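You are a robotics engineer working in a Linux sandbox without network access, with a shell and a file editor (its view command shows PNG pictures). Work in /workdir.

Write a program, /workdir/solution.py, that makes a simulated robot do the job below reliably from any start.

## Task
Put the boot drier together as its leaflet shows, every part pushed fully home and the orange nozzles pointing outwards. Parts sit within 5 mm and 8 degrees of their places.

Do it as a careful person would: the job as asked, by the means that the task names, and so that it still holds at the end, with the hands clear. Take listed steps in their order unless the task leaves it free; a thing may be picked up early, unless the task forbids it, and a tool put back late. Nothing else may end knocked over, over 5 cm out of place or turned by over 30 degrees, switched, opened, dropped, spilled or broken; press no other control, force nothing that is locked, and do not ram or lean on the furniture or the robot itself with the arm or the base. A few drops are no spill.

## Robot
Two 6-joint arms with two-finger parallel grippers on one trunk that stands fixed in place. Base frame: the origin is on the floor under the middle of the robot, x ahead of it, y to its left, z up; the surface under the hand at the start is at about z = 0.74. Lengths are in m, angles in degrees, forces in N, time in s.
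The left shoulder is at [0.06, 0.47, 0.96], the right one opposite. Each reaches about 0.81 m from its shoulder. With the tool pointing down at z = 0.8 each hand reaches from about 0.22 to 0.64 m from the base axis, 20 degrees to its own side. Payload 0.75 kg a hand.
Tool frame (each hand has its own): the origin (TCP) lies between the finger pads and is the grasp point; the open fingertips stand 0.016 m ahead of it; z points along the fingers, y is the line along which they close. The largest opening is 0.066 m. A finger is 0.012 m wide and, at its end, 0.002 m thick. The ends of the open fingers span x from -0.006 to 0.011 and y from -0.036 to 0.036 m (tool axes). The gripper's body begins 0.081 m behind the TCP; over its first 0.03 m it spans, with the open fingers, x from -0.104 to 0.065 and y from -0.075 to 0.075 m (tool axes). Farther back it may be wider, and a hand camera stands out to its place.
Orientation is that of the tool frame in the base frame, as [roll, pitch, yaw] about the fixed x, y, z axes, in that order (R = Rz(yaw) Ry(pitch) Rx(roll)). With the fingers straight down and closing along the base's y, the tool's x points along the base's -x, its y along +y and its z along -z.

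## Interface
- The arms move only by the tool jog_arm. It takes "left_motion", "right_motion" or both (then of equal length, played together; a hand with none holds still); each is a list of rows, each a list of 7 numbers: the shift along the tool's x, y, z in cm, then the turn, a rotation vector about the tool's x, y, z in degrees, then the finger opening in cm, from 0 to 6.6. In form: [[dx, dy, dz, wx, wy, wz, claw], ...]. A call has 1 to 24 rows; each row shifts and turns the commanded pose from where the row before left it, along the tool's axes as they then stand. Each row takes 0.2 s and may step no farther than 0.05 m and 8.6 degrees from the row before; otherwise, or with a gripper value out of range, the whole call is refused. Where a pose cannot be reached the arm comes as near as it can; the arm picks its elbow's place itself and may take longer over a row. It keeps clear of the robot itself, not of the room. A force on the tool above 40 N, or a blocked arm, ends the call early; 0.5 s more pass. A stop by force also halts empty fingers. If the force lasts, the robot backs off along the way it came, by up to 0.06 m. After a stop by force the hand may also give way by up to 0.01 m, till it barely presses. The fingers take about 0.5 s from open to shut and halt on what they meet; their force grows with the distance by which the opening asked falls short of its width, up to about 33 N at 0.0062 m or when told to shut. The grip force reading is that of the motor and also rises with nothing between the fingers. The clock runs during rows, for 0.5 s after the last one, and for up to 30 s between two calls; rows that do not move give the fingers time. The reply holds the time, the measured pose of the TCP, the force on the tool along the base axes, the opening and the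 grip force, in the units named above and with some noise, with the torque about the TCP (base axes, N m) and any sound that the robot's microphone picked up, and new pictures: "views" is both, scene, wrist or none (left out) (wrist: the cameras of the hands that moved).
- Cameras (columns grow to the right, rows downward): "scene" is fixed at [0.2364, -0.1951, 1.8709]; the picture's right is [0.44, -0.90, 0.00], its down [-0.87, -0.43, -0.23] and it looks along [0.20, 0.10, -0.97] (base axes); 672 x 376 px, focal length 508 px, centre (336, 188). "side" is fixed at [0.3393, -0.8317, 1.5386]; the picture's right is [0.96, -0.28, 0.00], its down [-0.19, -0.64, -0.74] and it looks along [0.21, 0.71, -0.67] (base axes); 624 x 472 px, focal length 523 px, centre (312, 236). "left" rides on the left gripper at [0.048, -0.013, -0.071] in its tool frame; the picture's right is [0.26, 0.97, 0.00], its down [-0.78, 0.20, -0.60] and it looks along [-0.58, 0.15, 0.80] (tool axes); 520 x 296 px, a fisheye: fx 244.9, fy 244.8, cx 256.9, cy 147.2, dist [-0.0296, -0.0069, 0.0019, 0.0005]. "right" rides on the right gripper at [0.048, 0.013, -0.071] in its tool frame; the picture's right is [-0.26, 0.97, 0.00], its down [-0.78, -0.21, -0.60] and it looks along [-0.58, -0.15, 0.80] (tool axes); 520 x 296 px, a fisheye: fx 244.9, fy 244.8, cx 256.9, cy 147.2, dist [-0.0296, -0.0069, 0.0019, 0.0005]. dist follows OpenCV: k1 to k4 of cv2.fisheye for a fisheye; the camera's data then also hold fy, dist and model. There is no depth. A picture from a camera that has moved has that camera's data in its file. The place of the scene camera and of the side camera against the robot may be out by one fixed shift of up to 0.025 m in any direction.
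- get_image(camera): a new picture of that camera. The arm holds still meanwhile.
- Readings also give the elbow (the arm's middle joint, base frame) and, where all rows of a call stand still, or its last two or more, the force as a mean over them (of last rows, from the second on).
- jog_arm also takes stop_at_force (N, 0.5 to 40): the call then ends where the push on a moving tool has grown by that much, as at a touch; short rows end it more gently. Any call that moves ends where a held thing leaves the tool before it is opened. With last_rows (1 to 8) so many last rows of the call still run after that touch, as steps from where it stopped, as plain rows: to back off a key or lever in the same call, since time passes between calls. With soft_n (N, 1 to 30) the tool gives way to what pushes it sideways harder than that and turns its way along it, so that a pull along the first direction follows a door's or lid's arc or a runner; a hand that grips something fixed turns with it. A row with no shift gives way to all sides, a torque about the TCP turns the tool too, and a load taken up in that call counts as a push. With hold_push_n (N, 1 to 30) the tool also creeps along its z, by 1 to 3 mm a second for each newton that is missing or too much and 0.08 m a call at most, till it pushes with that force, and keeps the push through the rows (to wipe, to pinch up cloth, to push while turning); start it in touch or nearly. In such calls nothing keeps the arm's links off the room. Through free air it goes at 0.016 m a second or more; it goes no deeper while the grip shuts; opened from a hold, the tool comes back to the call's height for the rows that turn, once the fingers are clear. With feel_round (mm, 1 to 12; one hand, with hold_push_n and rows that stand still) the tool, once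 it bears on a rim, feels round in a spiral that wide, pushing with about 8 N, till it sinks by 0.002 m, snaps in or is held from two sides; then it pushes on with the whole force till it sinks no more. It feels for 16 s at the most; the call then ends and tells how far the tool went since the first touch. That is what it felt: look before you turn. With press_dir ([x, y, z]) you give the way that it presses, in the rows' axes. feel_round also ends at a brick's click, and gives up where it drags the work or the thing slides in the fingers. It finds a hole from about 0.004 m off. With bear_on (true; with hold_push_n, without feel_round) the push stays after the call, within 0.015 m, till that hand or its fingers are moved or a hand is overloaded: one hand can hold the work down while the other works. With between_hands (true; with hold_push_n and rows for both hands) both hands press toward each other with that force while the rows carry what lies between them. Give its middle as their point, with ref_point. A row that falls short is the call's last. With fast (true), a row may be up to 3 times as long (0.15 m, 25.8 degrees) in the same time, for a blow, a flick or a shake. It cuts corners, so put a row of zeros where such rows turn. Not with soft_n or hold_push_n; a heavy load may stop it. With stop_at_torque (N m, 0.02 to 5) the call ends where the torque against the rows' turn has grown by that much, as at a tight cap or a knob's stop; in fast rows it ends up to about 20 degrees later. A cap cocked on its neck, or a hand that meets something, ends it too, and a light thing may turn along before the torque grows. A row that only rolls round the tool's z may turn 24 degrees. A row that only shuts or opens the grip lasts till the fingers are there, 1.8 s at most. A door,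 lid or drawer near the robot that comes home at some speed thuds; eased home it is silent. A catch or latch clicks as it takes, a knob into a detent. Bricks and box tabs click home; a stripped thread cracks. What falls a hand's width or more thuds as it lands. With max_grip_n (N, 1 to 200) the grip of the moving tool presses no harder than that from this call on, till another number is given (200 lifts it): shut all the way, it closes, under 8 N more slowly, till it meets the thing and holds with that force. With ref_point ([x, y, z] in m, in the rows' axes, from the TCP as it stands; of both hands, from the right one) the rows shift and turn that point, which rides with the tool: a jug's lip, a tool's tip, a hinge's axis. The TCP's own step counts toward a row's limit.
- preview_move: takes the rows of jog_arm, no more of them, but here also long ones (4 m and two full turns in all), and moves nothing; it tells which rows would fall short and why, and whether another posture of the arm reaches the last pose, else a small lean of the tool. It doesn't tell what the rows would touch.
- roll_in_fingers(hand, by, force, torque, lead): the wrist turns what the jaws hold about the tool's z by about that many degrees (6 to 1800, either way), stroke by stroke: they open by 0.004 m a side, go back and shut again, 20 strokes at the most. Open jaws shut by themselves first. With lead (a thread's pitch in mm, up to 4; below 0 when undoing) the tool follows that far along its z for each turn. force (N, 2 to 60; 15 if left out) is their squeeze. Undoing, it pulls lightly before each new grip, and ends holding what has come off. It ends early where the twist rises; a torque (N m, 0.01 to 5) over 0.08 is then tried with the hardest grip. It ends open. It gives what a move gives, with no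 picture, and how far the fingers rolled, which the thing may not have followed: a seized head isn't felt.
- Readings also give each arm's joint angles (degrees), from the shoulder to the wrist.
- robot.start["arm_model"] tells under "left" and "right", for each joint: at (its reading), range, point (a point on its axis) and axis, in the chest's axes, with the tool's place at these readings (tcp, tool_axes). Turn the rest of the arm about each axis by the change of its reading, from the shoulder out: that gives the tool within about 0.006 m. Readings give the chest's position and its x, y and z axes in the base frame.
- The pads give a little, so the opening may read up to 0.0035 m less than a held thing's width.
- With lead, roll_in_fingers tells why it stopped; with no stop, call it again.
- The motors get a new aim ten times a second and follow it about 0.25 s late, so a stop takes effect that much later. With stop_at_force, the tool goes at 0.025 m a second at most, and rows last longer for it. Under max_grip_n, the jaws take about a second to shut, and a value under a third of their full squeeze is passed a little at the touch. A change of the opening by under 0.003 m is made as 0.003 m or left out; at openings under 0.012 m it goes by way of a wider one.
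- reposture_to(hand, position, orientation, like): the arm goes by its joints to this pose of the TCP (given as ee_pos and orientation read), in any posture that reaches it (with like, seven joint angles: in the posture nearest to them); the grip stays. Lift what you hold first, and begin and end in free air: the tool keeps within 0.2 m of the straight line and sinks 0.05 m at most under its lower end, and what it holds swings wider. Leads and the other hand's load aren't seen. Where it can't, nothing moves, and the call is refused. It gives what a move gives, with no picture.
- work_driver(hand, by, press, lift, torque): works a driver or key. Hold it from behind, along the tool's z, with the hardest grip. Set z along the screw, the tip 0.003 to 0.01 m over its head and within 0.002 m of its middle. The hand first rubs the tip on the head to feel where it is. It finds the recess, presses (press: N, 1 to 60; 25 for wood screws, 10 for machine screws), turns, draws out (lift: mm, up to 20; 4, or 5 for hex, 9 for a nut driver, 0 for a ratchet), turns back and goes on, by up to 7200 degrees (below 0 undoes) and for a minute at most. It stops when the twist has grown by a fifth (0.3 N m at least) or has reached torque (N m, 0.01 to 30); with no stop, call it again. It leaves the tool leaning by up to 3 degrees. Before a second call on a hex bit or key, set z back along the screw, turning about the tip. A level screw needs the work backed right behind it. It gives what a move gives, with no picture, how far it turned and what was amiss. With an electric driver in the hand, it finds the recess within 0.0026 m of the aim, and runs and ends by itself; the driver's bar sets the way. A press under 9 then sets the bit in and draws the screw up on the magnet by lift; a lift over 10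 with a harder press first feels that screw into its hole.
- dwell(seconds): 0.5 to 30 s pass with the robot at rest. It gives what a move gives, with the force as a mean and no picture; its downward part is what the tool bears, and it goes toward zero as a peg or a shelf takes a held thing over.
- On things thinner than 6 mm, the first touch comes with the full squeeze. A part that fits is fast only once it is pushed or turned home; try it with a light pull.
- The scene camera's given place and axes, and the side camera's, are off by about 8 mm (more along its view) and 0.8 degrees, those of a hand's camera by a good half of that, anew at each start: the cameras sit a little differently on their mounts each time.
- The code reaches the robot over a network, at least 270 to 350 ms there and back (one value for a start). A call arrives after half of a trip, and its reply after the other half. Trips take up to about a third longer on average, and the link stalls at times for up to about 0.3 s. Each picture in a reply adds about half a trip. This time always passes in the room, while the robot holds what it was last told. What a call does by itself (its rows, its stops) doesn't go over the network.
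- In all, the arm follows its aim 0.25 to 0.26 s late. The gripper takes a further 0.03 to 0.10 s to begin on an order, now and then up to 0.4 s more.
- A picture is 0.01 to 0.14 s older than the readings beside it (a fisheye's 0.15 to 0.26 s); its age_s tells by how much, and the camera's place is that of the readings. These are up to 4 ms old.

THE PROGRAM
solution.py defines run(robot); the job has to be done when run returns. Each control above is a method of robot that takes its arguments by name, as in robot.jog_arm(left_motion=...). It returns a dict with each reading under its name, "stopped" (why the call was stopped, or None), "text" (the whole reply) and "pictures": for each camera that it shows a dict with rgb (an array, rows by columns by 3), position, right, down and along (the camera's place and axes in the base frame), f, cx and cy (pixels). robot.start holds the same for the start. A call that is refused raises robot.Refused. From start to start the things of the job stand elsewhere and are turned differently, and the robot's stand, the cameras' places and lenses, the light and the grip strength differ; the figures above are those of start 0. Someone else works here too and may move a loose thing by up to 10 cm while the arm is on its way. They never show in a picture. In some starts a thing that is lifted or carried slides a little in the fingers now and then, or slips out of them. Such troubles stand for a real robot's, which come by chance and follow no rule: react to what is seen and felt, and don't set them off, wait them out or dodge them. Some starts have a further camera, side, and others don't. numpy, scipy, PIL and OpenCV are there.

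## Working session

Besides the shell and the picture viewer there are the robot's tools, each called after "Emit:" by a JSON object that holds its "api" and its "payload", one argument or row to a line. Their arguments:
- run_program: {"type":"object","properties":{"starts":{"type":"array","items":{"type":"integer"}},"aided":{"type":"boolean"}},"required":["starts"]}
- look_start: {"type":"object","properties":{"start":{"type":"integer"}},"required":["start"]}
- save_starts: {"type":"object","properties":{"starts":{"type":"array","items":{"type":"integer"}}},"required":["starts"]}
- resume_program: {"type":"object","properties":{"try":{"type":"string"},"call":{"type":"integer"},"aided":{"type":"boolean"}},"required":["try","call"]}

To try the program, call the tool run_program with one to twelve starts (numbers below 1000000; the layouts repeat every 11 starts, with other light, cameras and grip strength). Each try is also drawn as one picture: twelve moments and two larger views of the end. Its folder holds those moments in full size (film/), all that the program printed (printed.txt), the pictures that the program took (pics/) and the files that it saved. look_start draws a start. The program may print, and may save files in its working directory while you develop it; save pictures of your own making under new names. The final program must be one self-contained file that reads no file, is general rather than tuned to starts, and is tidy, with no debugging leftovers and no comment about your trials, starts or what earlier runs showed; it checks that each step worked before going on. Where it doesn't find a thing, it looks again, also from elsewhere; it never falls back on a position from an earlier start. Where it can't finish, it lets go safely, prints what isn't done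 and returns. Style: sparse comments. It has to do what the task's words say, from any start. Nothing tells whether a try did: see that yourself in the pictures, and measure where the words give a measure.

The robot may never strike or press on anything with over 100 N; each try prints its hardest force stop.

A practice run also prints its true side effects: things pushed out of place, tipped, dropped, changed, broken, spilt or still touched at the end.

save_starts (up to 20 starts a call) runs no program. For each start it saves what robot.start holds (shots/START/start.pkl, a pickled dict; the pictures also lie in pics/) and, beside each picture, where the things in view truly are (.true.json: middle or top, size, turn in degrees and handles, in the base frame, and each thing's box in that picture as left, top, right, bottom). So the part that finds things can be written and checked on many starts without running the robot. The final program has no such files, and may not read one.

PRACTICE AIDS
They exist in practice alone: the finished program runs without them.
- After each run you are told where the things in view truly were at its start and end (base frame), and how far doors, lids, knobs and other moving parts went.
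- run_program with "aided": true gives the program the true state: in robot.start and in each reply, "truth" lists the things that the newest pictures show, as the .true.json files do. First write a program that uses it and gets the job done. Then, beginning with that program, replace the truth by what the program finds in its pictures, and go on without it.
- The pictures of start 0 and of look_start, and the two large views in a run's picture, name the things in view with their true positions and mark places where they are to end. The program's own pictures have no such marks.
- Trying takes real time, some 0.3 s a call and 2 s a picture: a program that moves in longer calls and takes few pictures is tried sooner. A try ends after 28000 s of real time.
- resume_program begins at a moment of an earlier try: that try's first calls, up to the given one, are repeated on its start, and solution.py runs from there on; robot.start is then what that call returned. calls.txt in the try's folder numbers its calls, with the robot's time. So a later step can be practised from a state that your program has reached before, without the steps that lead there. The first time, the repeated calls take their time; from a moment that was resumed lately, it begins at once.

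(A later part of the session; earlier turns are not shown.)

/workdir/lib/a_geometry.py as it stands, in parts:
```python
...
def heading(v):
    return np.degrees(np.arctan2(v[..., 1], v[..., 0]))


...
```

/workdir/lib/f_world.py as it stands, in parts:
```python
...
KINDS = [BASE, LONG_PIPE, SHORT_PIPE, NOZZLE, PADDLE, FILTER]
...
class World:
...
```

```bash
cd /workdir; cat lib/e_arm.py lib/f_world.py
```

```text
from d_vision import *

# ---------------------------------------------------------------- arms

OPEN = 0.066
# Per joint, in degrees: how far the command stands from the reading by weight (sag), and by friction (play).
SAG_AND_PLAY = np.array([(0, 0.2), (-0.9, 0.55), (-0.6, 0.4), (0, 0.13), (0, 0.13), (0, 0.3)])
FLEX = spread(1.2, 0.3)
# Balls (x, y, z, radius) round a finger and round the rest of the hand.
FINGER = np.array([(2, 1, 13, 4), (1.5, 3, 5, 6.5), (0.5, 6, -6, 9), (-1, 10, -20, 13), (8, 16, -38, 13), (-10, 16, -38, 13),
                   (14, 19, -55, 15), (-15, 19, -55, 15), (0, 21, -76, 22)]) / 1000
HAND = np.array([(0, y, -98, 23) for y in (-55, -28, 0, 28, 55)]
                + [(52, 0, -80, 22), (32, 0, -105, 18), (-82, 0, -105, 30), (-48, 0, -118, 22),
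                   (0, 0, -130, 38), (0, 0, -165, 35), (0, 0, -200, 42)]) / 1000
HAND_SHAPE = block_shape((-22, 22, -72, 72, -118, -81), (-104, -58, -23, 23, -128, -83), (-60, 0, -16, 16, -135, -100),
                         (-32, 32, -36, 36, -235, -115))
LINK_SHAPE = block_shape((-32, 32, -38, 38, -35, 300))


class Arm:
    """One arm: its readings, its command, and what is believed of its true pose."""

    def __init__(self, robot, side, belief):
        self.robot, self.side, self.belief = robot, side, belief
        self.chain = Chain(robot.start, side)
        self.root = belief.add(Frame(None, shift(self.chain.shoulder)), spread(3, 0.5))
        self.joints = belief.add(Joints(self.root, self.chain), np.diag([1.3, 1.3, 1.3, 2.6, 2.6, 2.6]) ** 2)
        self.hand = belief.add(Frame(self.joints, np.eye(4)), FLEX)
        self.mount = inv(self.reading(robot.start)) @ camera_pose(robot.start["pictures"][side])
        self.eye = belief.add(Frame(self.hand, self.mount), spread(4.5, 0.5))
        self.opening, self.width, self.held = OPEN, None, None
        self.sag, self.play = SAG_AND_PLAY.T.copy()
        self.unsure = np.array([np.diag([0.3, play / 2]) ** 2 for play in self.play])
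        self.read(robot.start)
        self.aim = self.q + self.sag

    @property
    def q(self):
        return self.joints.q

    def reading(self, reply):
        R = Rotation.from_euler("xyz", reply[self.side + "_orientation"], degrees=True).as_matrix()
        return pose(R, reply[self.side + "_ee_pos"])

    def stand(self, T):
        """Takes in a reading of the tool's pose."""
        q = self.chain.solve(shift(-self.chain.shoulder) @ T)[0]
        keep = np.exp(-np.linalg.norm((q - self.q) * [1, 1, 1, 0.5, 0.5, 0.3]) / 30)
        self.joints.q = q
        self.hand.value = small(gap(np.eye(4), self.hand.value) * keep)
        self.belief.loosen(self.hand, FLEX * (1 - keep ** 2), keep)
        self.belief.refresh()

    def read(self, reply):
        self.reply, self.force = reply, np.array(reply[self.side + "_contact_force"])
        width = reply[self.side + "_gripper_width"]
        if self.width is None or abs(width - self.width) > 0.0003:
            self.width, self.hand.shape = width, fingers_shape(width)
        self.stand(self.reading(reply))

    def tool(self, q):
        return self.root.T @ self.chain.tool(q + self.joints.value) @ self.hand.value

    def solve(self, T):
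        """Readings that bring the tool to these true poses, and how much room they leave (below 0: none)."""
        q, left = self.chain.solve(inv(self.root.T) @ T @ inv(self.hand.value))
        bent = q[..., 4] - 14
        q = q - self.joints.value
        free = np.minimum(q - self.chain.limits[:, 0], self.chain.limits[:, 1] - q).min(-1) - 5
        return q, np.minimum((left - 0.005) / 0.025, np.minimum(free, bent) / 15)

    def balls(self, q, width=None):
        """Centres and radii of balls round the fingers, the hand and the forearm."""
        _, fore, _, T = (self.root.T @ link for link in self.chain.links(np.atleast_2d(q) + self.joints.value))
        finger = FINGER + [0, (self.opening if width is None else width) / 2, 0, 0]
        B = np.vstack([finger, finger * [1, -1, 1, 1], HAND])
        along = np.outer([0, 0.06, 0.12, 0.18, 0.24], Z)
        return np.concatenate([apply(T @ self.hand.value, B[:, :3]), apply(fore, along)], 1), np.r_[B[:, 3], [0.045] * 5]

    def solids(self, q=None):
        upper, fore, _, T = (self.root.T @ link for link in self.chain.links((self.q if q is None else q) + self.joints.value))
        return [Solid(upper, LINK_SHAPE), Solid(fore, LINK_SHAPE), Solid(T, HAND_SHAPE), Solid(T, self.hand.shape)]

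    def rows(self, aims):
        poses = self.chain.tool(np.array([self.aim, *aims]))
        steps = [gap(A, B) for A, B in zip(poses, poses[1:])]
        return [[*map(float, d[:3] * 100), *map(float, np.degrees(d[3:])), self.opening * 100] for d in steps]

    def jog(self, rows, **options):
        self.read(self.robot.jog_arm(**{self.side + "_motion": rows}, views="none", **options))
        return not self.reply["stopped"]

    def rest(self, n=1):
        return [[0.0] * 6 + [self.opening * 100]] * n

    def drive(self, aims, **options):
        """Takes the command through these joint angles. False if the arm was stopped."""
        fine = [self.aim]
        for aim in aims:
            line = self.chain.tool(np.linspace(fine[-1], aim, 9))
            moves = np.array([gap(A, B) for A, B in zip(line, line[1:])]).reshape(8, 2, 3)
            n = (np.linalg.norm(moves, axis=2) / [0.035, 0.125]).max() * 8
            fine += list(np.linspace(fine[-1], aim, int(n) + 2)[1:])
        for k in range(1, len(fine), 23):
            rows = self.rows(fine[k:k + 23])
            self.aim = fine[k:k + 23][-1]
            if not self.jog(rows + self.rest(), **options):
                self.aim = self.q + self.sag
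                return False
        return True

    def aims(self, path):
        """Commands for a path of readings, with the play taken up beforehand."""
        aims, slack = [], self.aim - self.q - self.sag
        for a, b in zip([self.q, *path], path):
            before, slack = slack, np.where(np.abs(b - a) > 0.015, self.play * np.sign(b - a), slack)
            aims += [a + self.sag + slack] * bool(np.abs(slack - before).max() > 0.3) + [b + self.sag + slack]
        return aims

    def follow(self, path):
        """Goes through these readings in free air, and learns sag and play from where it ends."""
        began, aims = self.q, self.aims(path)
        if not self.drive(aims):
            return False
        way, load = np.sign(aims[-1] - path[-1] - self.sag), self.aim - self.q
        self.unsure[:, 0, 0] += (0.03 + min(0.012 * np.linalg.norm(self.q - began), 0.25)) ** 2
        for j in range(6):
            pushed = (load[j] - self.sag[j]) * way[j] > self.play[j]
            if abs(self.q[j] - began[j]) > 0.2 and abs(path[-1][j] - began[j]) > 0.015 or pushed:
                h = np.array([1, way[j]])
                gain = self.unsure[j] @ h / (h @ self.unsure[j] @ h + 0.06 ** 2)
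                step = gain * np.clip(load[j] - self.sag[j] - self.play[j] * way[j], -1.2, 1.2)
                self.sag[j], self.play[j] = self.sag[j] + step[0], np.clip(self.play[j] + step[1], 0.03, 1.1)
                self.unsure[j] -= np.outer(gain, h @ self.unsure[j])
        return np.abs(self.q - path[-1]).max() < 4

    def slide(self, T):
        """Goes straight to a true pose."""
        return self.follow(self.solve(between(self.hand.T, T, 0.02))[0])

    def trim(self, T, point, tolerance):
        """A small step toward a pose, judged at a point, that spares the heavy joints a change of direction."""
        A = adjoint(shift(-point) @ self.hand.T) / tolerance[:, None]
        e, J = A @ gap(self.hand.T, T), A @ self.joints.rates()
        best = (np.inf, None)
        for mask in range(8):
            free = [j for j in range(6) if not mask >> j & 1]
            step = np.zeros(6)
            step[free] = np.linalg.solve(J[:, free].T @ J[:, free] + 0.5 * np.eye(len(free)), J[:, free].T @ e)
            crossing = np.abs(self.play * np.sign(step) - (self.aim - self.q - self.sag))[free]
            cost = np.sum((e - J @ step) ** 2) + np.sum(((0.03 + 0.15 * crossing) * np.linalg.norm(J[:, free], axis=0)) ** 2)
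            best = min(best, (cost, mask, step))
        return self.follow([self.q + best[2]])

    def miss(self, T, point):
        """What is left to go to a pose, at a point and along the world's axes."""
        return adjoint(shift(-point) @ self.hand.T) @ gap(self.hand.T, T)

    def settle(self, T, point, tolerance, tries=3):
        for _ in range(tries):
            miss = self.miss(T, point)
            if np.all(np.abs(miss) < tolerance):
                break
            far = np.linalg.norm(miss[:3]) > 0.012 or np.linalg.norm(miss[3:]) > 0.07
            if not (self.slide(T) if far else self.trim(T, point, tolerance)):
                return False
        return True

    def anchor(self):
        """Sets the command anew, in free air, after something has shifted it."""
        aim = self.q + self.sag
        T = shift(self.chain.shoulder) @ self.chain.tool(aim)
        try:
            self.read(self.robot.reposture_to(
                hand=self.side, position=T[:3, 3].tolist(), like=np.insert(aim, 2, 0).tolist(),
                orientation=Rotation.from_matrix(T[:3, :3]).as_euler("xyz", degrees=True).tolist()))
            self.aim = aim
        except self.robot.Refused:
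            pass

    def grip(self, opening):
        self.opening = opening
        return self.jog(self.rest(3))
from e_arm import *
from dev import trace, snap  # dev

# ---------------------------------------------------------------- the parts


class Kind:
    """A sort of part: its shape, the ways it can lie, and the ways to take it."""

    def __init__(self, name, shape, count, undersides, pinches, twofold=True):
        self.name, self.shape, self.count, self.twofold = name, shape, count, twofold
        self.rests = [np.eye(4)]
        for down in map(unit, np.array(undersides, float).reshape(-1, 3)):
            R = turn(unit(np.cross(down, -Z)), np.degrees(np.arccos(-down[2])))
            self.rests.append(shift(-Z * apply(R, shape.V)[:, 2].min()) @ R)
        grasps = []
        for axis, point, width, cost in pinches:
            for side in (axis, -axis):
                for tilt in range(-130, 131, 10):
                    G = (shift(np.array(point) / 1000) @ turn(axis, tilt)
                         @ pose(np.c_[np.cross(side, -Z), side, -Z]) @ shift(-0.008 * Z))
                    if (distance(apply(G, HAND[:, :3]), [Solid(np.eye(4), shape)]) - HAND[:, 3]).min() > 0.008:
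                        grasps.append((G, width / 1000, cost + (max(abs(tilt) - 20, 0) / 50) ** 2))
        self.grasps, self.widths, self.costs = map(np.array, zip(*grasps))


def pipe_kind(name, height):
    pinches = [(axis, (0, 0, z), width, cost) for axis, width in ((X, 42), (Y, 34))
               for z, cost in ((height - SPIGOT - 18, 0), (height * 0.42, 1))]
    return Kind(name, pipe_shape(height), 2, [X, Y], pinches)


SPIGOTS = [(x, y) for y in (40, -40) for x in (70, -70)]
BASE = Kind("base", base_shape(), 1, [], [(axis, (x, y, BASE_TOP + 13), width, 0) for x, y in SPIGOTS
                                          for axis, width in ((X, 34.5), (Y, 26.5))], twofold=False)
FILTER = Kind("filter", filter_shape(), 1, [X, Y], [(X, (0, 0, 53), 11.5, 0), (Y, (0, 0, 52), 35.5, 1.5)])
LONG_PIPE, SHORT_PIPE = pipe_kind("long pipe", LONG), pipe_kind("short pipe", SHORT)
NOZZLE = Kind("nozzle", nozzle_shape(), 2, [Y, -Y, (0.88, 0, -0.47), (-0.78, 0, 0.62), (-0.98, 0, 0.2)],
              [(Y, (2, 0, 40), 34.5, 0), (X, (0, 0, 15), 42, 3)], twofold=False)
PADDLE = Kind("paddle", paddle_shape(), 2, [(0, 0.986, 0.167), (0.99, 0, -0.14)],
              [(Y, (0, 0, 58), 16, 0), (X, (0, 0, 55), 54, 3)])
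KINDS = [BASE, LONG_PIPE, SHORT_PIPE, NOZZLE, PADDLE, FILTER]


class Part(Frame):
    def __init__(self, kind, T):
        super().__init__(None, T, kind.shape)
        self.kind, self.sightings, self.misses, self.seated = kind, 0, 0, False


# ---------------------------------------------------------------- what is on the table

AREA = np.array([(0.19, -0.7), (0.76, 0.7)])
CELL = 0.01
GRID = np.stack(np.meshgrid(*[np.arange(a, b, CELL) for a, b in AREA.T], TABLE + 0.015, indexing="ij"), -1)[:, :, 0]
PLATFORM = Solid(shift(Z * TABLE), block_shape((-400, 175, -800, 800, 0, 95)))
LEAFLET = Solid(shift((0.71, 0, TABLE)) @ turn(Y, 20), block_shape((0, 200, -650, 30, 0, 290)))


def in_area(P):
    return np.all((P[..., :2] > AREA[0]) & (P[..., :2] < AREA[1]), axis=-1)


class World:
    def __init__(self, robot):
        self.robot, self.belief, self.parts = robot, Belief(), []
        self.arms = {side: Arm(robot, side, self.belief) for side in ("left", "right")}
        self.fixed = {name: self.belief.add(Frame(None, camera_pose(picture)), spread(16, 0.9))
                      for name, picture in robot.start["pictures"].items() if name not in self.arms}
        self.coloured, self.plain = np.zeros((2, *GRID.shape[:2]))
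        self.cloth = np.zeros(GRID.shape[:2])

    def of(self, kind):
        return [p for p in self.parts if p.kind is kind]

    def missing(self):
        return [kind for kind in KINDS if len(self.of(kind)) < kind.count]

    def forget(self, part):
        for p in [p for p in self.parts if part in p.line()]:
            trace("forget", p.kind.name, p.T[:3, 3])  # dev
            self.parts.remove(p)
            self.belief.drop(p)

    def shoot(self, camera):
        picture = self.robot.get_image(camera=camera)["pictures"][camera]
        snap(self, camera, picture)  # dev
        if camera in self.fixed:
            self.belief.loosen(self.fixed[camera], spread(0.3, 0.02))
            return View(picture, self.fixed[camera])
        arm = self.arms[camera]
        arm.stand(camera_pose(picture) @ inv(arm.mount))
        return View(picture, arm.eye)

    def screens(self, view):
        found = [PLATFORM, *self.parts]
        for arm in self.arms.values():
            found += [arm.hand] if view.eye is arm.eye else arm.solids()
        return found

    def calibrate(self, arm, view):
        """Finds where a hand's camera sits, by the outline of its fingers."""
        fit = Fit(self.belief, view, [arm.hand], []).search()
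        trace("fingers", arm.side, round(fit.quality(arm.hand), 2))  # dev
        good = bool(fit.quality(arm.hand) > 0.35)
        fit.keep([arm.hand] * good)
        return good

    def slack(self, part, mm, degrees):
        """The spread of a part that has slid on the table or between the fingers."""
        if part.parent is None:
            return world_spread(part.T, (mm, mm, mm / 8), (degrees / 8, degrees / 8, degrees))
        holder = [arm for arm in self.arms.values() if arm.held is part]
        if not holder:
            return spread((mm / 8, mm / 8, mm / 2), degrees / 6)
        A = adjoint(inv(part.T) @ holder[0].hand.T @ shift(0.008 * Z))
        return A @ spread((mm, mm / 8, mm), (degrees / 4, degrees, degrees / 4)) @ A.T

    def track(self, view):
        """Fits the known parts that a view should show, and returns those that it does show."""
        screens, eye = self.screens(view), view.eye.T[:3, 3]
        near = [p for p in self.parts if view.dist is None or np.linalg.norm(apply(p.T, p.shape.middle) - eye) < 0.48]
        shown = [p for p in near if outline(view, p, screens)[3].sum() > 12]
        if not shown:
            return []
        fit = Fit(self.belief, view, shown, screens).search()
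        good = [p for p in shown if fit.quality(p) > 0.5]
        trace("track", [(p.kind.name[:5], round(fit.quality(p), 2), int(fit.shown[p])) for p in shown], round(float(fit.z @ fit.z), 1))  # dev
        fit.keep(good)
        for part in [p for p in shown if p not in good and fit.shown[p] > 20]:
            before = self.belief.P.copy()
            self.belief.loosen(part, self.slack(part, 7, 10))
            again = Fit(self.belief, view, [part], screens).search()
            trace("  again", part.kind.name, round(again.quality(part), 2))  # dev
            if again.quality(part) > max(0.55, fit.quality(part) + 0.15):
                again.keep([part])
                good.append(part)
            else:
                again.keep()
                self.belief.P = before
                part.misses += (fit.quality(part) < 0.35) + (self.covered(view, part, screens) < 0.4)
        for part in good:
            part.misses, part.sightings = 0, part.sightings + 1
        snap(self, view)  # dev
        return good

    def covered(self, view, part, screens):
        """The share of a part's expected outline that has its colour inside."""
        i, U, n, w = outline(view, part, screens)
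        w = w * ~part.shape.flat[i] * (part.kind is not BASE)
        return (w @ view.lookup(view.likeness(part.shape.tone), U - 2.5 * n) + 3) / (w.sum() + 3)

    def guesses(self, view, kind):
        """Poses at which a kind's silhouette covers its colour best, among pixels that nothing known explains."""
        S, eye, found = kind.shape, view.eye.T[:3, 3], []
        border, cell = (7, 90) if kind is BASE else (3, 40)
        pixels = np.stack(np.meshgrid(*[np.arange(0.5, n, 2) for n in view.size]), -1)
        rays = view.rays(pixels.reshape(-1, 2))
        hidden = (cast(eye, rays, self.screens(view))[1] >= 0).reshape(pixels.shape[:2]) | ~view.inside(pixels)
        like = view.likeness(S.tone)
        like = np.where(np.kron(hidden, np.ones((2, 2)))[:len(like), :like.shape[1]], np.minimum(like + 0.3, 0.5), like)
        U = np.argwhere(cv2.blur(like, (2 * border - 1,) * 2) > 0.65)[:, ::-1]
        rays = view.rays(U)
        like = np.pad(like, 300, constant_values=0.4).astype(np.float32)
        for rest in kind.rests:
            middle, upright = apply(rest, S.middle), rest is kind.rests[0]
            P = eye + rays * ((TABLE + 0.002 + middle[2] - eye[2]) / np.minimum(rays[:, 2:], -1e-3))
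            cells = np.where(in_area(P) & (rays[:, 2] < -0.45), (U // cell) @ [1, 1000], -1)
            for c in np.unique(cells[cells >= 0]):
                k, best = np.flatnonzero(cells == c), []
                at, low, high = P[k].mean(0), U[k].min(0), U[k].max(0)
                half = kind is BASE or (kind.twofold and upright)
                for yaw in range(0, 180 if half else 360, 6 if kind is BASE else 15) if len(k) > 12 else ():
                    T = shift(at) @ turn(Z, yaw) @ shift(-middle) @ rest
                    stamp, corner = silhouette(view, Solid(T, S), border)
                    (x0, y0), (x1, y1) = low + corner + 300, high + corner + 301 + stamp.shape[::-1]
                    if min(x0, y0) >= 0 and x1 < like.shape[1] and y1 < len(like):
                        score = cv2.matchTemplate(like[y0:y1, x0:x1], stamp, cv2.TM_CCORR)[tuple((U[k] - low).T[::-1])]
                        best.append((score.max() - 0.05 * (not upright), kind, shift(P[k[score.argmax()]] - at) @ T))
                found += [g for g in sorted(best, key=lambda g: -g[0])[:5] if g[0] > 0.42]
        return found

    def probe(self, view, kind, T, keep=False):
        """Fits a new part from a guess, and returns the evidence for it."""
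        part = Part(kind, shift(-Z * 0.002 * (kind is BASE)) @ T)
        mm, degrees = (0.3, 0.1) if kind is BASE else (2, 0.5) if lean(T) < 5 else (3, 5)
        self.belief.add(part, world_spread(T, (7, 7, mm), (degrees, degrees, 12)))
        screens = self.screens(view)
        fit = Fit(self.belief, view, [part], screens).search(2)
        seen = fit.shown[part] / (outline(view, part)[3].sum() + 1) * view.inside(rim(view, part)[1]).mean()
        sound = fit.quality(part) > 0.6 and fit.shown[part] > 18 and seen > 0.6 and self.covered(view, part, screens) > 0.8
        trace("  probe", kind.name, part.T[:3, 3], int(lean(T)), int(heading(part.T[:, 0])), round(fit.quality(part), 2), int(fit.shown[part]), round(seen, 2), round(self.covered(view, part, screens), 2), round(fit.evidence, 1), keep, level=2 - bool(keep))  # dev
        fit.keep([part] if keep and sound else [])
        if keep and sound:
            self.parts.append(part)
        else:
            self.belief.drop(part)
        return fit.evidence - 0.5 * (fit.shown[part] - fit.hits[part]) - 6 * (lean(T) > 5) if sound else -np.inf

    def detect(self, view, kinds):
        """Adds the parts of these kinds that a view shows and that are not known yet."""
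        for tone in (LIGHT, ORANGE, TEAL, GREEN, DARK):
            if not any(k.shape.tone == tone for k in kinds):
                continue
            rivals = [k for k in KINDS if k.shape.tone == tone]
            guesses, failures = sorted((g for k in rivals for g in self.guesses(view, k)), key=lambda g: -g[0]), 0
            place = lambda kind, T: view.project(apply(T, kind.shape.middle))
            while guesses and failures < 3 and any(k in self.missing() for k in rivals):
                score, kind, T = guesses[0]
                radius = view.f[0] * (0.08 if kind is BASE else 0.025) / np.linalg.norm(T[:3, 3] - view.eye.T[:3, 3])
                close = [np.linalg.norm(place(*g[1:]) - place(kind, T)) < radius for g in guesses]
                tries = []
                for g in [g for g, c in zip(guesses, close) if c and g[0] > score - 0.15]:
                    if len(tries) < 6 and not any(g[1] is k and np.linalg.norm(gap(U, g[2])[3:]) < 0.5 for k, U in tries):
                        tries.append(g[1:])
                if kind is BASE:
                    tries = [(k, U @ turn(Z, a)) for k, U in tries[:2] for a in (0, 180)]
                guesses = [g for g, c in zip(guesses, close) if not c]
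                evidence, kind, T = max(((self.probe(view, k, U), k, U) for k, U in tries), key=lambda r: r[0])
                if evidence > 2 and kind in self.missing():
                    self.probe(view, kind, T, keep=True)
                    rays = view.rays(np.array([place(*g[1:]) for g in guesses]).reshape(-1, 2))
                    guesses = [g for g, who in zip(guesses, cast(view.eye.T[:3, 3], rays, self.parts)[1]) if who < 0]
                else:
                    failures += 1
        snap(self, view)  # dev

    def map_cloth(self, view):
        """Counts which cells of the table lie under something coloured that is no part, and heaps it up."""
        U = view.project(GRID).reshape(-1, 2)
        clear = view.inside(U) & (cast(view.eye.T[:3, 3], view.rays(U), self.screens(view))[1] < 0)
        like = cv2.morphologyEx(view.likeness(None), cv2.MORPH_CLOSE, np.ones((9, 9)))
        coloured = view.lookup(like, U) > 0.5
        self.coloured += (clear & coloured).reshape(self.plain.shape)
        self.plain += (clear & ~coloured).reshape(self.plain.shape)
        mask = cv2.morphologyEx((self.coloured > 1.5 * self.plain + 0.5).astype(np.uint8), cv2.MORPH_OPEN, np.ones((5, 5)))
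        for contour in cv2.findContours(mask, cv2.RETR_EXTERNAL, cv2.CHAIN_APPROX_NONE)[0]:
            cv2.drawContours(mask, [contour], 0, 1, -1)
        self.cloth = np.minimum(cv2.distanceTransform(mask, cv2.DIST_L2, 3) * CELL * 1.5, 0.11)
```

```bash
cd /workdir; cat lib/dev.py; cat tmp/t14.py; cat solution.py; cat tools.py; ls runs tmp | head -100
```

```text
"""Development aids; stripped from the final program."""
import os, pickle, time, numpy as np, cv2
np.set_printoptions(suppress=True, linewidth=220, precision=4, legacy='1.25')
LEVEL = 1
STATE = dict(n=0, calls=0, t0=time.time(), draw=True, truth=None, pic=None, cam=None, log=[], record=False)
def trace(*a, level=1):
    if level <= LEVEL: print(f"[{STATE['calls']}]", *a, flush=True)
def snap(world, a, picture=None):
    from d_vision import outline, edges_near
    if picture is not None:
        STATE['n'] += 1; STATE['pic'] = picture; STATE['cam'] = a
        trace('pic', STATE['n'], a); return
    if not STATE['draw']: return
    view = a; s = 2
    im = cv2.resize(np.asarray(STATE['pic']['rgb'])[:, :, ::-1], None, fx=s, fy=s, interpolation=cv2.INTER_CUBIC)
    sc = world.screens(view)
    for b in world.parts:
        i, U, n, w = outline(view, b, sc)
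        if not len(i): continue
        at, pw = edges_near(view, U, n, b.shape.tones[i], 3)
        for u, o in zip(U, (pw * np.exp(-0.5 * at ** 2)).max(1) > 0.4):
            cv2.circle(im, tuple(np.round(((u + 0.5) * s - 0.5) * 16).astype(int)), 12, (0, 255, 0) if o else (0, 0, 255), -1, cv2.LINE_AA, 4)
    cv2.putText(im, f"{STATE['n']} {STATE['cam']}", (5, 28), 0, 1, (0, 255, 255), 2)
    os.makedirs('dbg', exist_ok=True); cv2.imwrite(f"dbg/{STATE['n']:03d}.jpg", im)
import sys,pickle,time,os; sys.path[:0]=['/workdir/lib','/workdir']
from f_world import *
import dev
LAY=pickle.load(open('/workdir/tmp/lay.pkl','rb'))
NAME={'base':'boot drier base','filter':'charcoal filter','nozzle':'boot nozzle','paddle':'glove paddle','long pipe':'long pipe','short pipe':'short pipe'}
class Fake:
    def __init__(s,D): s.start=D['start']
    def get_image(s,camera): return {'pictures':{camera:s.cur['pic']}}
dev.LEVEL=int(sys.argv[1])
for k in map(int,sys.argv[2:]):
    D=pickle.load(open(f'/workdir/runs/008_start{k}/log.pkl','rb')); R=Fake(D); os.makedirs(f'/workdir/tmp/s{k}',exist_ok=True); os.chdir(f'/workdir/tmp/s{k}'); dev.STATE['n']=0
    t=time.time(); W=World(R); hist=[]
    for h,a in W.arms.items(): W.calibrate(a,View(R.start['pictures'][h],a.eye))
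    for j in (0,1,3,5,4,6,2):
        l=R.cur=D['log'][j]
        for h,a in W.arms.items(): a.read(l['r'][h])
        v=W.shoot(l['c']); W.track(v)
        for p in list(W.parts):
            if p.misses>=2 and p in W.parts: W.forget(p)
        if l['c']!='scene': W.detect(v,W.missing())
        W.map_cloth(v); hist.append(len(W.parts))
    out=[]
    for p in W.parts:
        T=min((T for n,T,s in LAY[k%11] if n==NAME[p.kind.name]),key=lambda T:np.linalg.norm(T[:3,3]-p.T[:3,3]))
        a=min(np.degrees(np.linalg.norm(gap(T@turn(Z,b),p.T)[3:])) for b in ((0,180) if p.kind.twofold else (0,)))
        out.append(f"{p.kind.name[:2]}{p.sightings}:{np.linalg.norm(T[:3,3]-p.T[:3,3])*1000:.0f}/{a:.0f}")
    print(k,hist,' '.join(out),round(time.time()-t,1),'s')
    cv2.imwrite('cloth.png',cv2.resize((W.cloth[::-1,::-1]*2300).astype(np.uint8),None,fx=4,fy=4,interpolation=0))
import sys, pickle, time; sys.path.insert(0,'/workdir/lib')
from e_arm import *
DOWN=np.diag([-1.,1,-1,1])
def run(robot):
    B=Belief(); arms={h:Arm(robot,h,B) for h in ('left','right')}; log=[]; moves=[]
    def pic(c):
        r=robot.get_image(camera=c)
        log.append(dict(c=c,pic=r['pictures'][c],truth=r.get('truth'),r={h:{k:v for k,v in a.reply.items() if k!='pictures'} for h,a in arms.items()}))
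    def go(h,p,az,tilt):
        a=arms[h]; T=shift(np.array(p))@turn(Z,az)@turn(Y,-tilt)@DOWN@inv(shift(a.mount[:3,3]))
        q,room=a.solve(T); t=time.time(); q0=a.q; ok=a.follow([q])
        moves.append((h,q0,a.aim,a.q,q))
    for a in arms.values(): a.anchor()
    go('left',(0.33,0.34,1.12),0,18); go('right',(0.33,-0.30,1.10),0,15)
    pic('left'); pic('right'); pic('scene')
    go('left',(0.36,0.20,1.10),-25,20); pic('left')
    go('left',(0.42,0.46,1.10),-25,14); pic('left')
    go('right',(0.36,-0.13,1.06),12,20); pic('right')
    go('right',(0.46,-0.36,1.05),5,10); pic('right')
    pickle.dump(dict(start=robot.start,log=log,moves=moves),open('log.pkl','wb'))
import cv2, numpy as np, json, pickle
def up(src,dst,box=None,s=3):
    im=cv2.imread(src)
    if box: im=im[box[1]:box[3],box[0]:box[2]]
    cv2.imwrite(dst,cv2.resize(im,None,fx=s,fy=s,interpolation=cv2.INTER_CUBIC))
def mont(ims,dst,cols=3,s=1):
    ims=[cv2.imread(i) if isinstance(i,str) else i for i in ims]
    h=max(i.shape[0] for i in ims); w=max(i.shape[1] for i in ims)
    rows=(len(ims)+cols-1)//cols
    M=np.zeros((rows*h,cols*w,3),np.uint8)
    for k,i in enumerate(ims):
        M[k//cols*h:k//cols*h+i.shape[0],k%cols*w:k%cols*w+i.shape[1]]=i
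    if s!=1: M=cv2.resize(M,None,fx=s,fy=s,interpolation=cv2.INTER_CUBIC if s>1 else cv2.INTER_AREA)
    cv2.imwrite(dst,M)
def sheet(run,idx,dst='tmp/a.png',cols=3,s=1,gamma=1):
    L=pickle.load(open(run+'/log.pkl','rb')); out=[]
    for i in idx:
        a=(255*(L[i]['pic']['rgb'][:,:,::-1]/255.)**gamma).astype(np.uint8).copy(); cv2.putText(a,str(i),(5,20),0,0.7,(0,0,255),2); out.append(a)
    mont(out,dst,cols,s)
runs:
002_start4
003_start0
004_start3
005_start6
006_start0
007_start1
007_start9
008_start11
008_start12
008_start13
008_start14
008_start15
008_start16
008_start17
008_start18
008_start19
008_start20
008_start21

tmp:
a.png
b.png
c.png
filter.png
kinerr.pkl
lay.pkl
lay.py
layouts.pkl
n.txt
nozzle.png
paddle.png
pipe.png
s11
s12
s13
s14
s15
s16
s17
s18
s19
s20
s21
t1.py
t10.py
t11.py
t12.py
t13.py
t14.py
t2.py
t3.py
t4.py
t5.py
t6.py
t7.py
t8.py
t9.py
```

View /workdir/start0/pics/000_side.png

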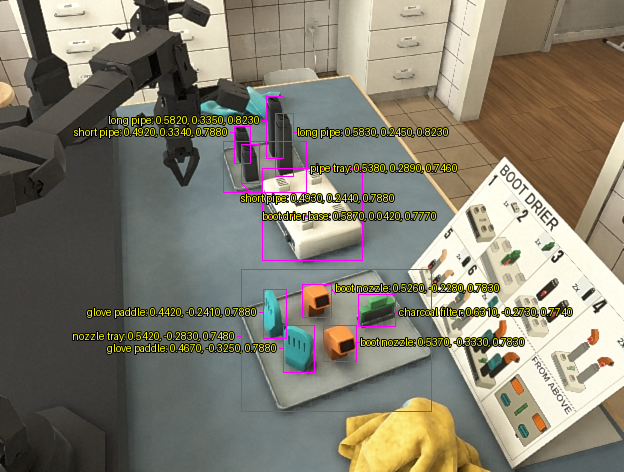

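View /workdir/start0/pics/000_scene.png

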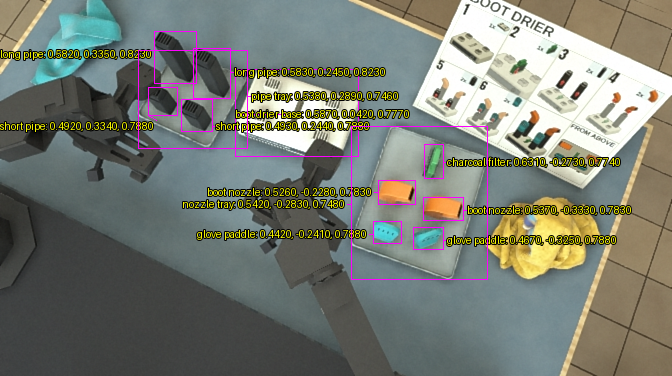

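```bash
cd /workdir; cat > /tmp/p.py <<'E'
import sys,pickle; sys.path[:0]=['/workdir/lib']
from f_world import *
import dev
D=pickle.load(open('/workdir/runs/008_start11/log.pkl','rb'))
class F: start=D['start']
W=World(F)
for h,a in W.arms.items(): c=a.chain; print(h,c.shoulder,c.upper,c.fore,c.hand,c.limits.tolist(),c.bend,a.q)
for k in KINDS: print(k.name,len(k.grasps))
LAY=pickle.load(open('/workdir/tmp/lay.pkl','rb'))
for i in range(11):
    print(i,' '.join(f"{n.split()[-1][:3] if 'pipe' not in n or 'tray' in n else n[:3]}({T[0,3]:.2f},{T[1,3]:.2f},{heading(T[:,0]):.0f})" for n,T,s in LAY[i]))
for k in range(11,22):
    D=pickle.load(open(f'/workdir/runs/008_start{k}/log.pkl','rb'));print(k,D['start']['chest position'],D['start']['arm_model']['left']['point'][1], list(D['start']['pictures']))
E
python /tmp/p.py
```

```text
left [0.06   0.4701 0.96  ] 0.3058066873042512 0.3000317649849762 0.19974511258100908 [[-175.0, 175.0], [-104.0, 70.0], [2.0, 178.0], [-175.0, 175.0], [-105.0, 126.0], [-175.0, 175.0]] 11.226511495974991 [49.9181  5.1151 82.2202  0.0284 93.8685 49.7134]
right [ 0.06   -0.4699  0.96  ] 0.3058933964635392 0.2999653479987313 0.19977842726380643 [[-175.0, 175.0], [-104.0, 70.0], [2.0, 178.0], [-175.0, 175.0], [-105.0, 126.0], [-175.0, 175.0]] 11.232647768677268 [-41.0012   2.8501  99.5477   0.0467  79.2294 -40.899 ]
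base 256
long pipe 172
short pipe 216
nozzle 108
paddle 108
filter 108
0 bas(0.59,0.04,-83) lon(0.58,0.34,-89) sho(0.49,0.33,-89) noz(0.52,-0.21,-84) pad(0.44,-0.24,-84) lon(0.58,0.24,-89) sho(0.49,0.24,-89) noz(0.54,-0.32,-84) pad(0.47,-0.33,-45) fil(0.63,-0.27,-84) tra(0.54,-0.28,-84) tra(0.54,0.29,-89) lea(0.83,-0.39,-92)
1 bas(0.59,0.07,-95) lon(0.59,0.38,-84) sho(0.51,0.37,-84) noz(0.52,-0.13,-90) pad(0.44,-0.15,-90) lon(0.60,0.29,-84) sho(0.52,0.28,-84) noz(0.61,-0.28,22) pad(0.47,-0.37,113) fil(0.62,-0.20,-90) tra(0.53,-0.20,-90) tra(0.56,0.33,-84) lea(0.82,-0.24,-88)
2 bas(0.60,0.04,-98) lon(0.60,0.34,-100) sho(0.52,0.36,-100) noz(0.54,-0.19,-98) pad(0.45,-0.20,-98) lon(0.59,0.25,-100) sho(0.50,0.27,-100) noz(0.53,-0.33,-33) pad(0.65,-0.34,89) fil(0.63,-0.27,-98) tra(0.54,-0.26,-98) tra(0.55,0.31,-100) lea(0.84,-0.37,-90)
3 bas(0.58,0.13,-90) lon(0.60,0.41,-93) sho(0.51,0.42,-93) noz(0.55,-0.09,-92) pad(0.47,-0.10,-92) lon(0.60,0.32,-93) sho(0.51,0.33,-93) noz(0.67,-0.21,-5) pad(0.47,-0.31,126) fil(0.65,-0.16,-92) tra(0.56,0.37,-93) tra(0.56,-0.16,-92) lea(0.84,-0.23,-90)
4 bas(0.60,0.13,-88) lon(0.60,0.42,-99) sho(0.51,0.44,-99) noz(0.52,-0.10,-91) pad(0.44,-0.11,-91) lon(0.59,0.33,-99) sho(0.50,0.35,-99) noz(0.63,-0.25,75) pad(0.54,-0.24,-117) fil(0.62,-0.17,-91) tra(0.55,0.39,-99) tra(0.53,-0.17,-91) lea(0.84,-0.21,-89)
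5 bas(0.58,-0.02,-95) lon(0.60,0.32,-94) sho(0.51,0.33,-94) noz(0.56,-0.24,-89) pad(0.47,-0.26,-89) lon(0.60,0.23,-94) sho(0.51,0.24,-94) noz(0.51,-0.48,53) pad(0.47,-0.36,-89) fil(0.66,-0.31,-89) tra(0.57,-0.31,-89) tra(0.55,0.28,-94) lea(0.83,-0.41,-89)
6 bas(0.59,0.10,-84) lon(0.60,0.40,-97) sho(0.51,0.41,-97) noz(0.56,-0.09,-90) pad(0.47,-0.11,-90) lon(0.59,0.31,-97) sho(0.50,0.32,-97) noz(0.48,-0.20,-147) pad(0.47,-0.32,97) fil(0.66,-0.16,-90) tra(0.55,0.36,-97) tra(0.56,-0.16,-90) lea(0.83,-0.21,-93)
7 bas(0.59,0.05,-88) lon(0.59,0.37,-98) sho(0.51,0.39,-98) noz(0.53,-0.21,-86) pad(0.45,-0.23,-86) lon(0.58,0.28,-98) sho(0.49,0.30,-98) noz(0.54,-0.32,86) pad(0.61,-0.33,-92) fil(0.63,-0.27,-86) tra(0.54,-0.27,-86) tra(0.54,0.34,-98) lea(0.82,-0.37,-87)
8 bas(0.59,-0.06,-84) lon(0.59,0.26,-94) sho(0.51,0.27,-94) noz(0.56,-0.29,-90) pad(0.47,-0.31,-90) lon(0.59,0.17,-94) sho(0.50,0.18,-94) noz(0.53,-0.42,73) pad(0.57,-0.52,-129) fil(0.66,-0.36,-90) tra(0.56,-0.36,-90) tra(0.55,0.22,-94) lea(0.84,-0.41,-90)
9 bas(0.60,0.04,-76) lon(0.58,0.36,-90) sho(0.49,0.36,-90) noz(0.55,-0.20,-87) pad(0.47,-0.22,-87) lon(0.58,0.27,-90) sho(0.49,0.27,-90) noz(0.56,-0.40,-172) pad(0.66,-0.32,89) fil(0.66,-0.26,-87) tra(0.56,-0.27,-87) tra(0.54,0.32,-90) lea(0.84,-0.30,-88)
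10 bas(0.60,0.13,-94) lon(0.60,0.48,-99) sho(0.52,0.49,-99) noz(0.56,-0.09,-90) pad(0.47,-0.11,-90) lon(0.59,0.39,-99) sho(0.50,0.40,-99) noz(0.53,-0.21,-63) pad(0.48,-0.33,51) fil(0.66,-0.16,-90) tra(0.55,0.44,-99) tra(0.56,-0.16,-90) lea(0.83,-0.25,-91)
11 [0.0, 0.0001, 0.96] [0.06, 0.47, 0.0] ['scene', 'right', 'left', 'side']
12 [0.0001, -0.0, 0.96] [0.06, 0.47, 0.0] ['scene', 'right', 'left', 'side']
13 [0.0002, -0.0001, 0.9602] [0.06, 0.47, 0.0] ['scene', 'right', 'left', 'side']
14 [0.0, 0.0, 0.9602] [0.06, 0.47, 0.0] ['scene', 'right', 'left', 'side']
15 [-0.0, -0.0, 0.9599] [0.06, 0.47, 0.0] ['scene', 'right', 'left', 'side']
16 [0.0001, 0.0001, 0.96] [0.06, 0.47, 0.0] ['scene', 'right', 'left', 'side']
17 [-0.0001, 0.0001, 0.96] [0.06, 0.47, 0.0] ['scene', 'right', 'left', 'side']
18 [-0.0001, 0.0001, 0.9599] [0.06, 0.47, 0.0] ['scene', 'right', 'left', 'side']
19 [0.0, -0.0001, 0.96] [0.06, 0.47, 0.0] ['scene', 'right', 'left', 'side']
20 [-0.0001, 0.0, 0.96] [0.06, 0.47, 0.0] ['scene', 'right', 'left', 'side']
21 [-0.0001, 0.0001, 0.9601] [0.06, 0.47, 0.0] ['scene', 'right', 'left', 'side']
```

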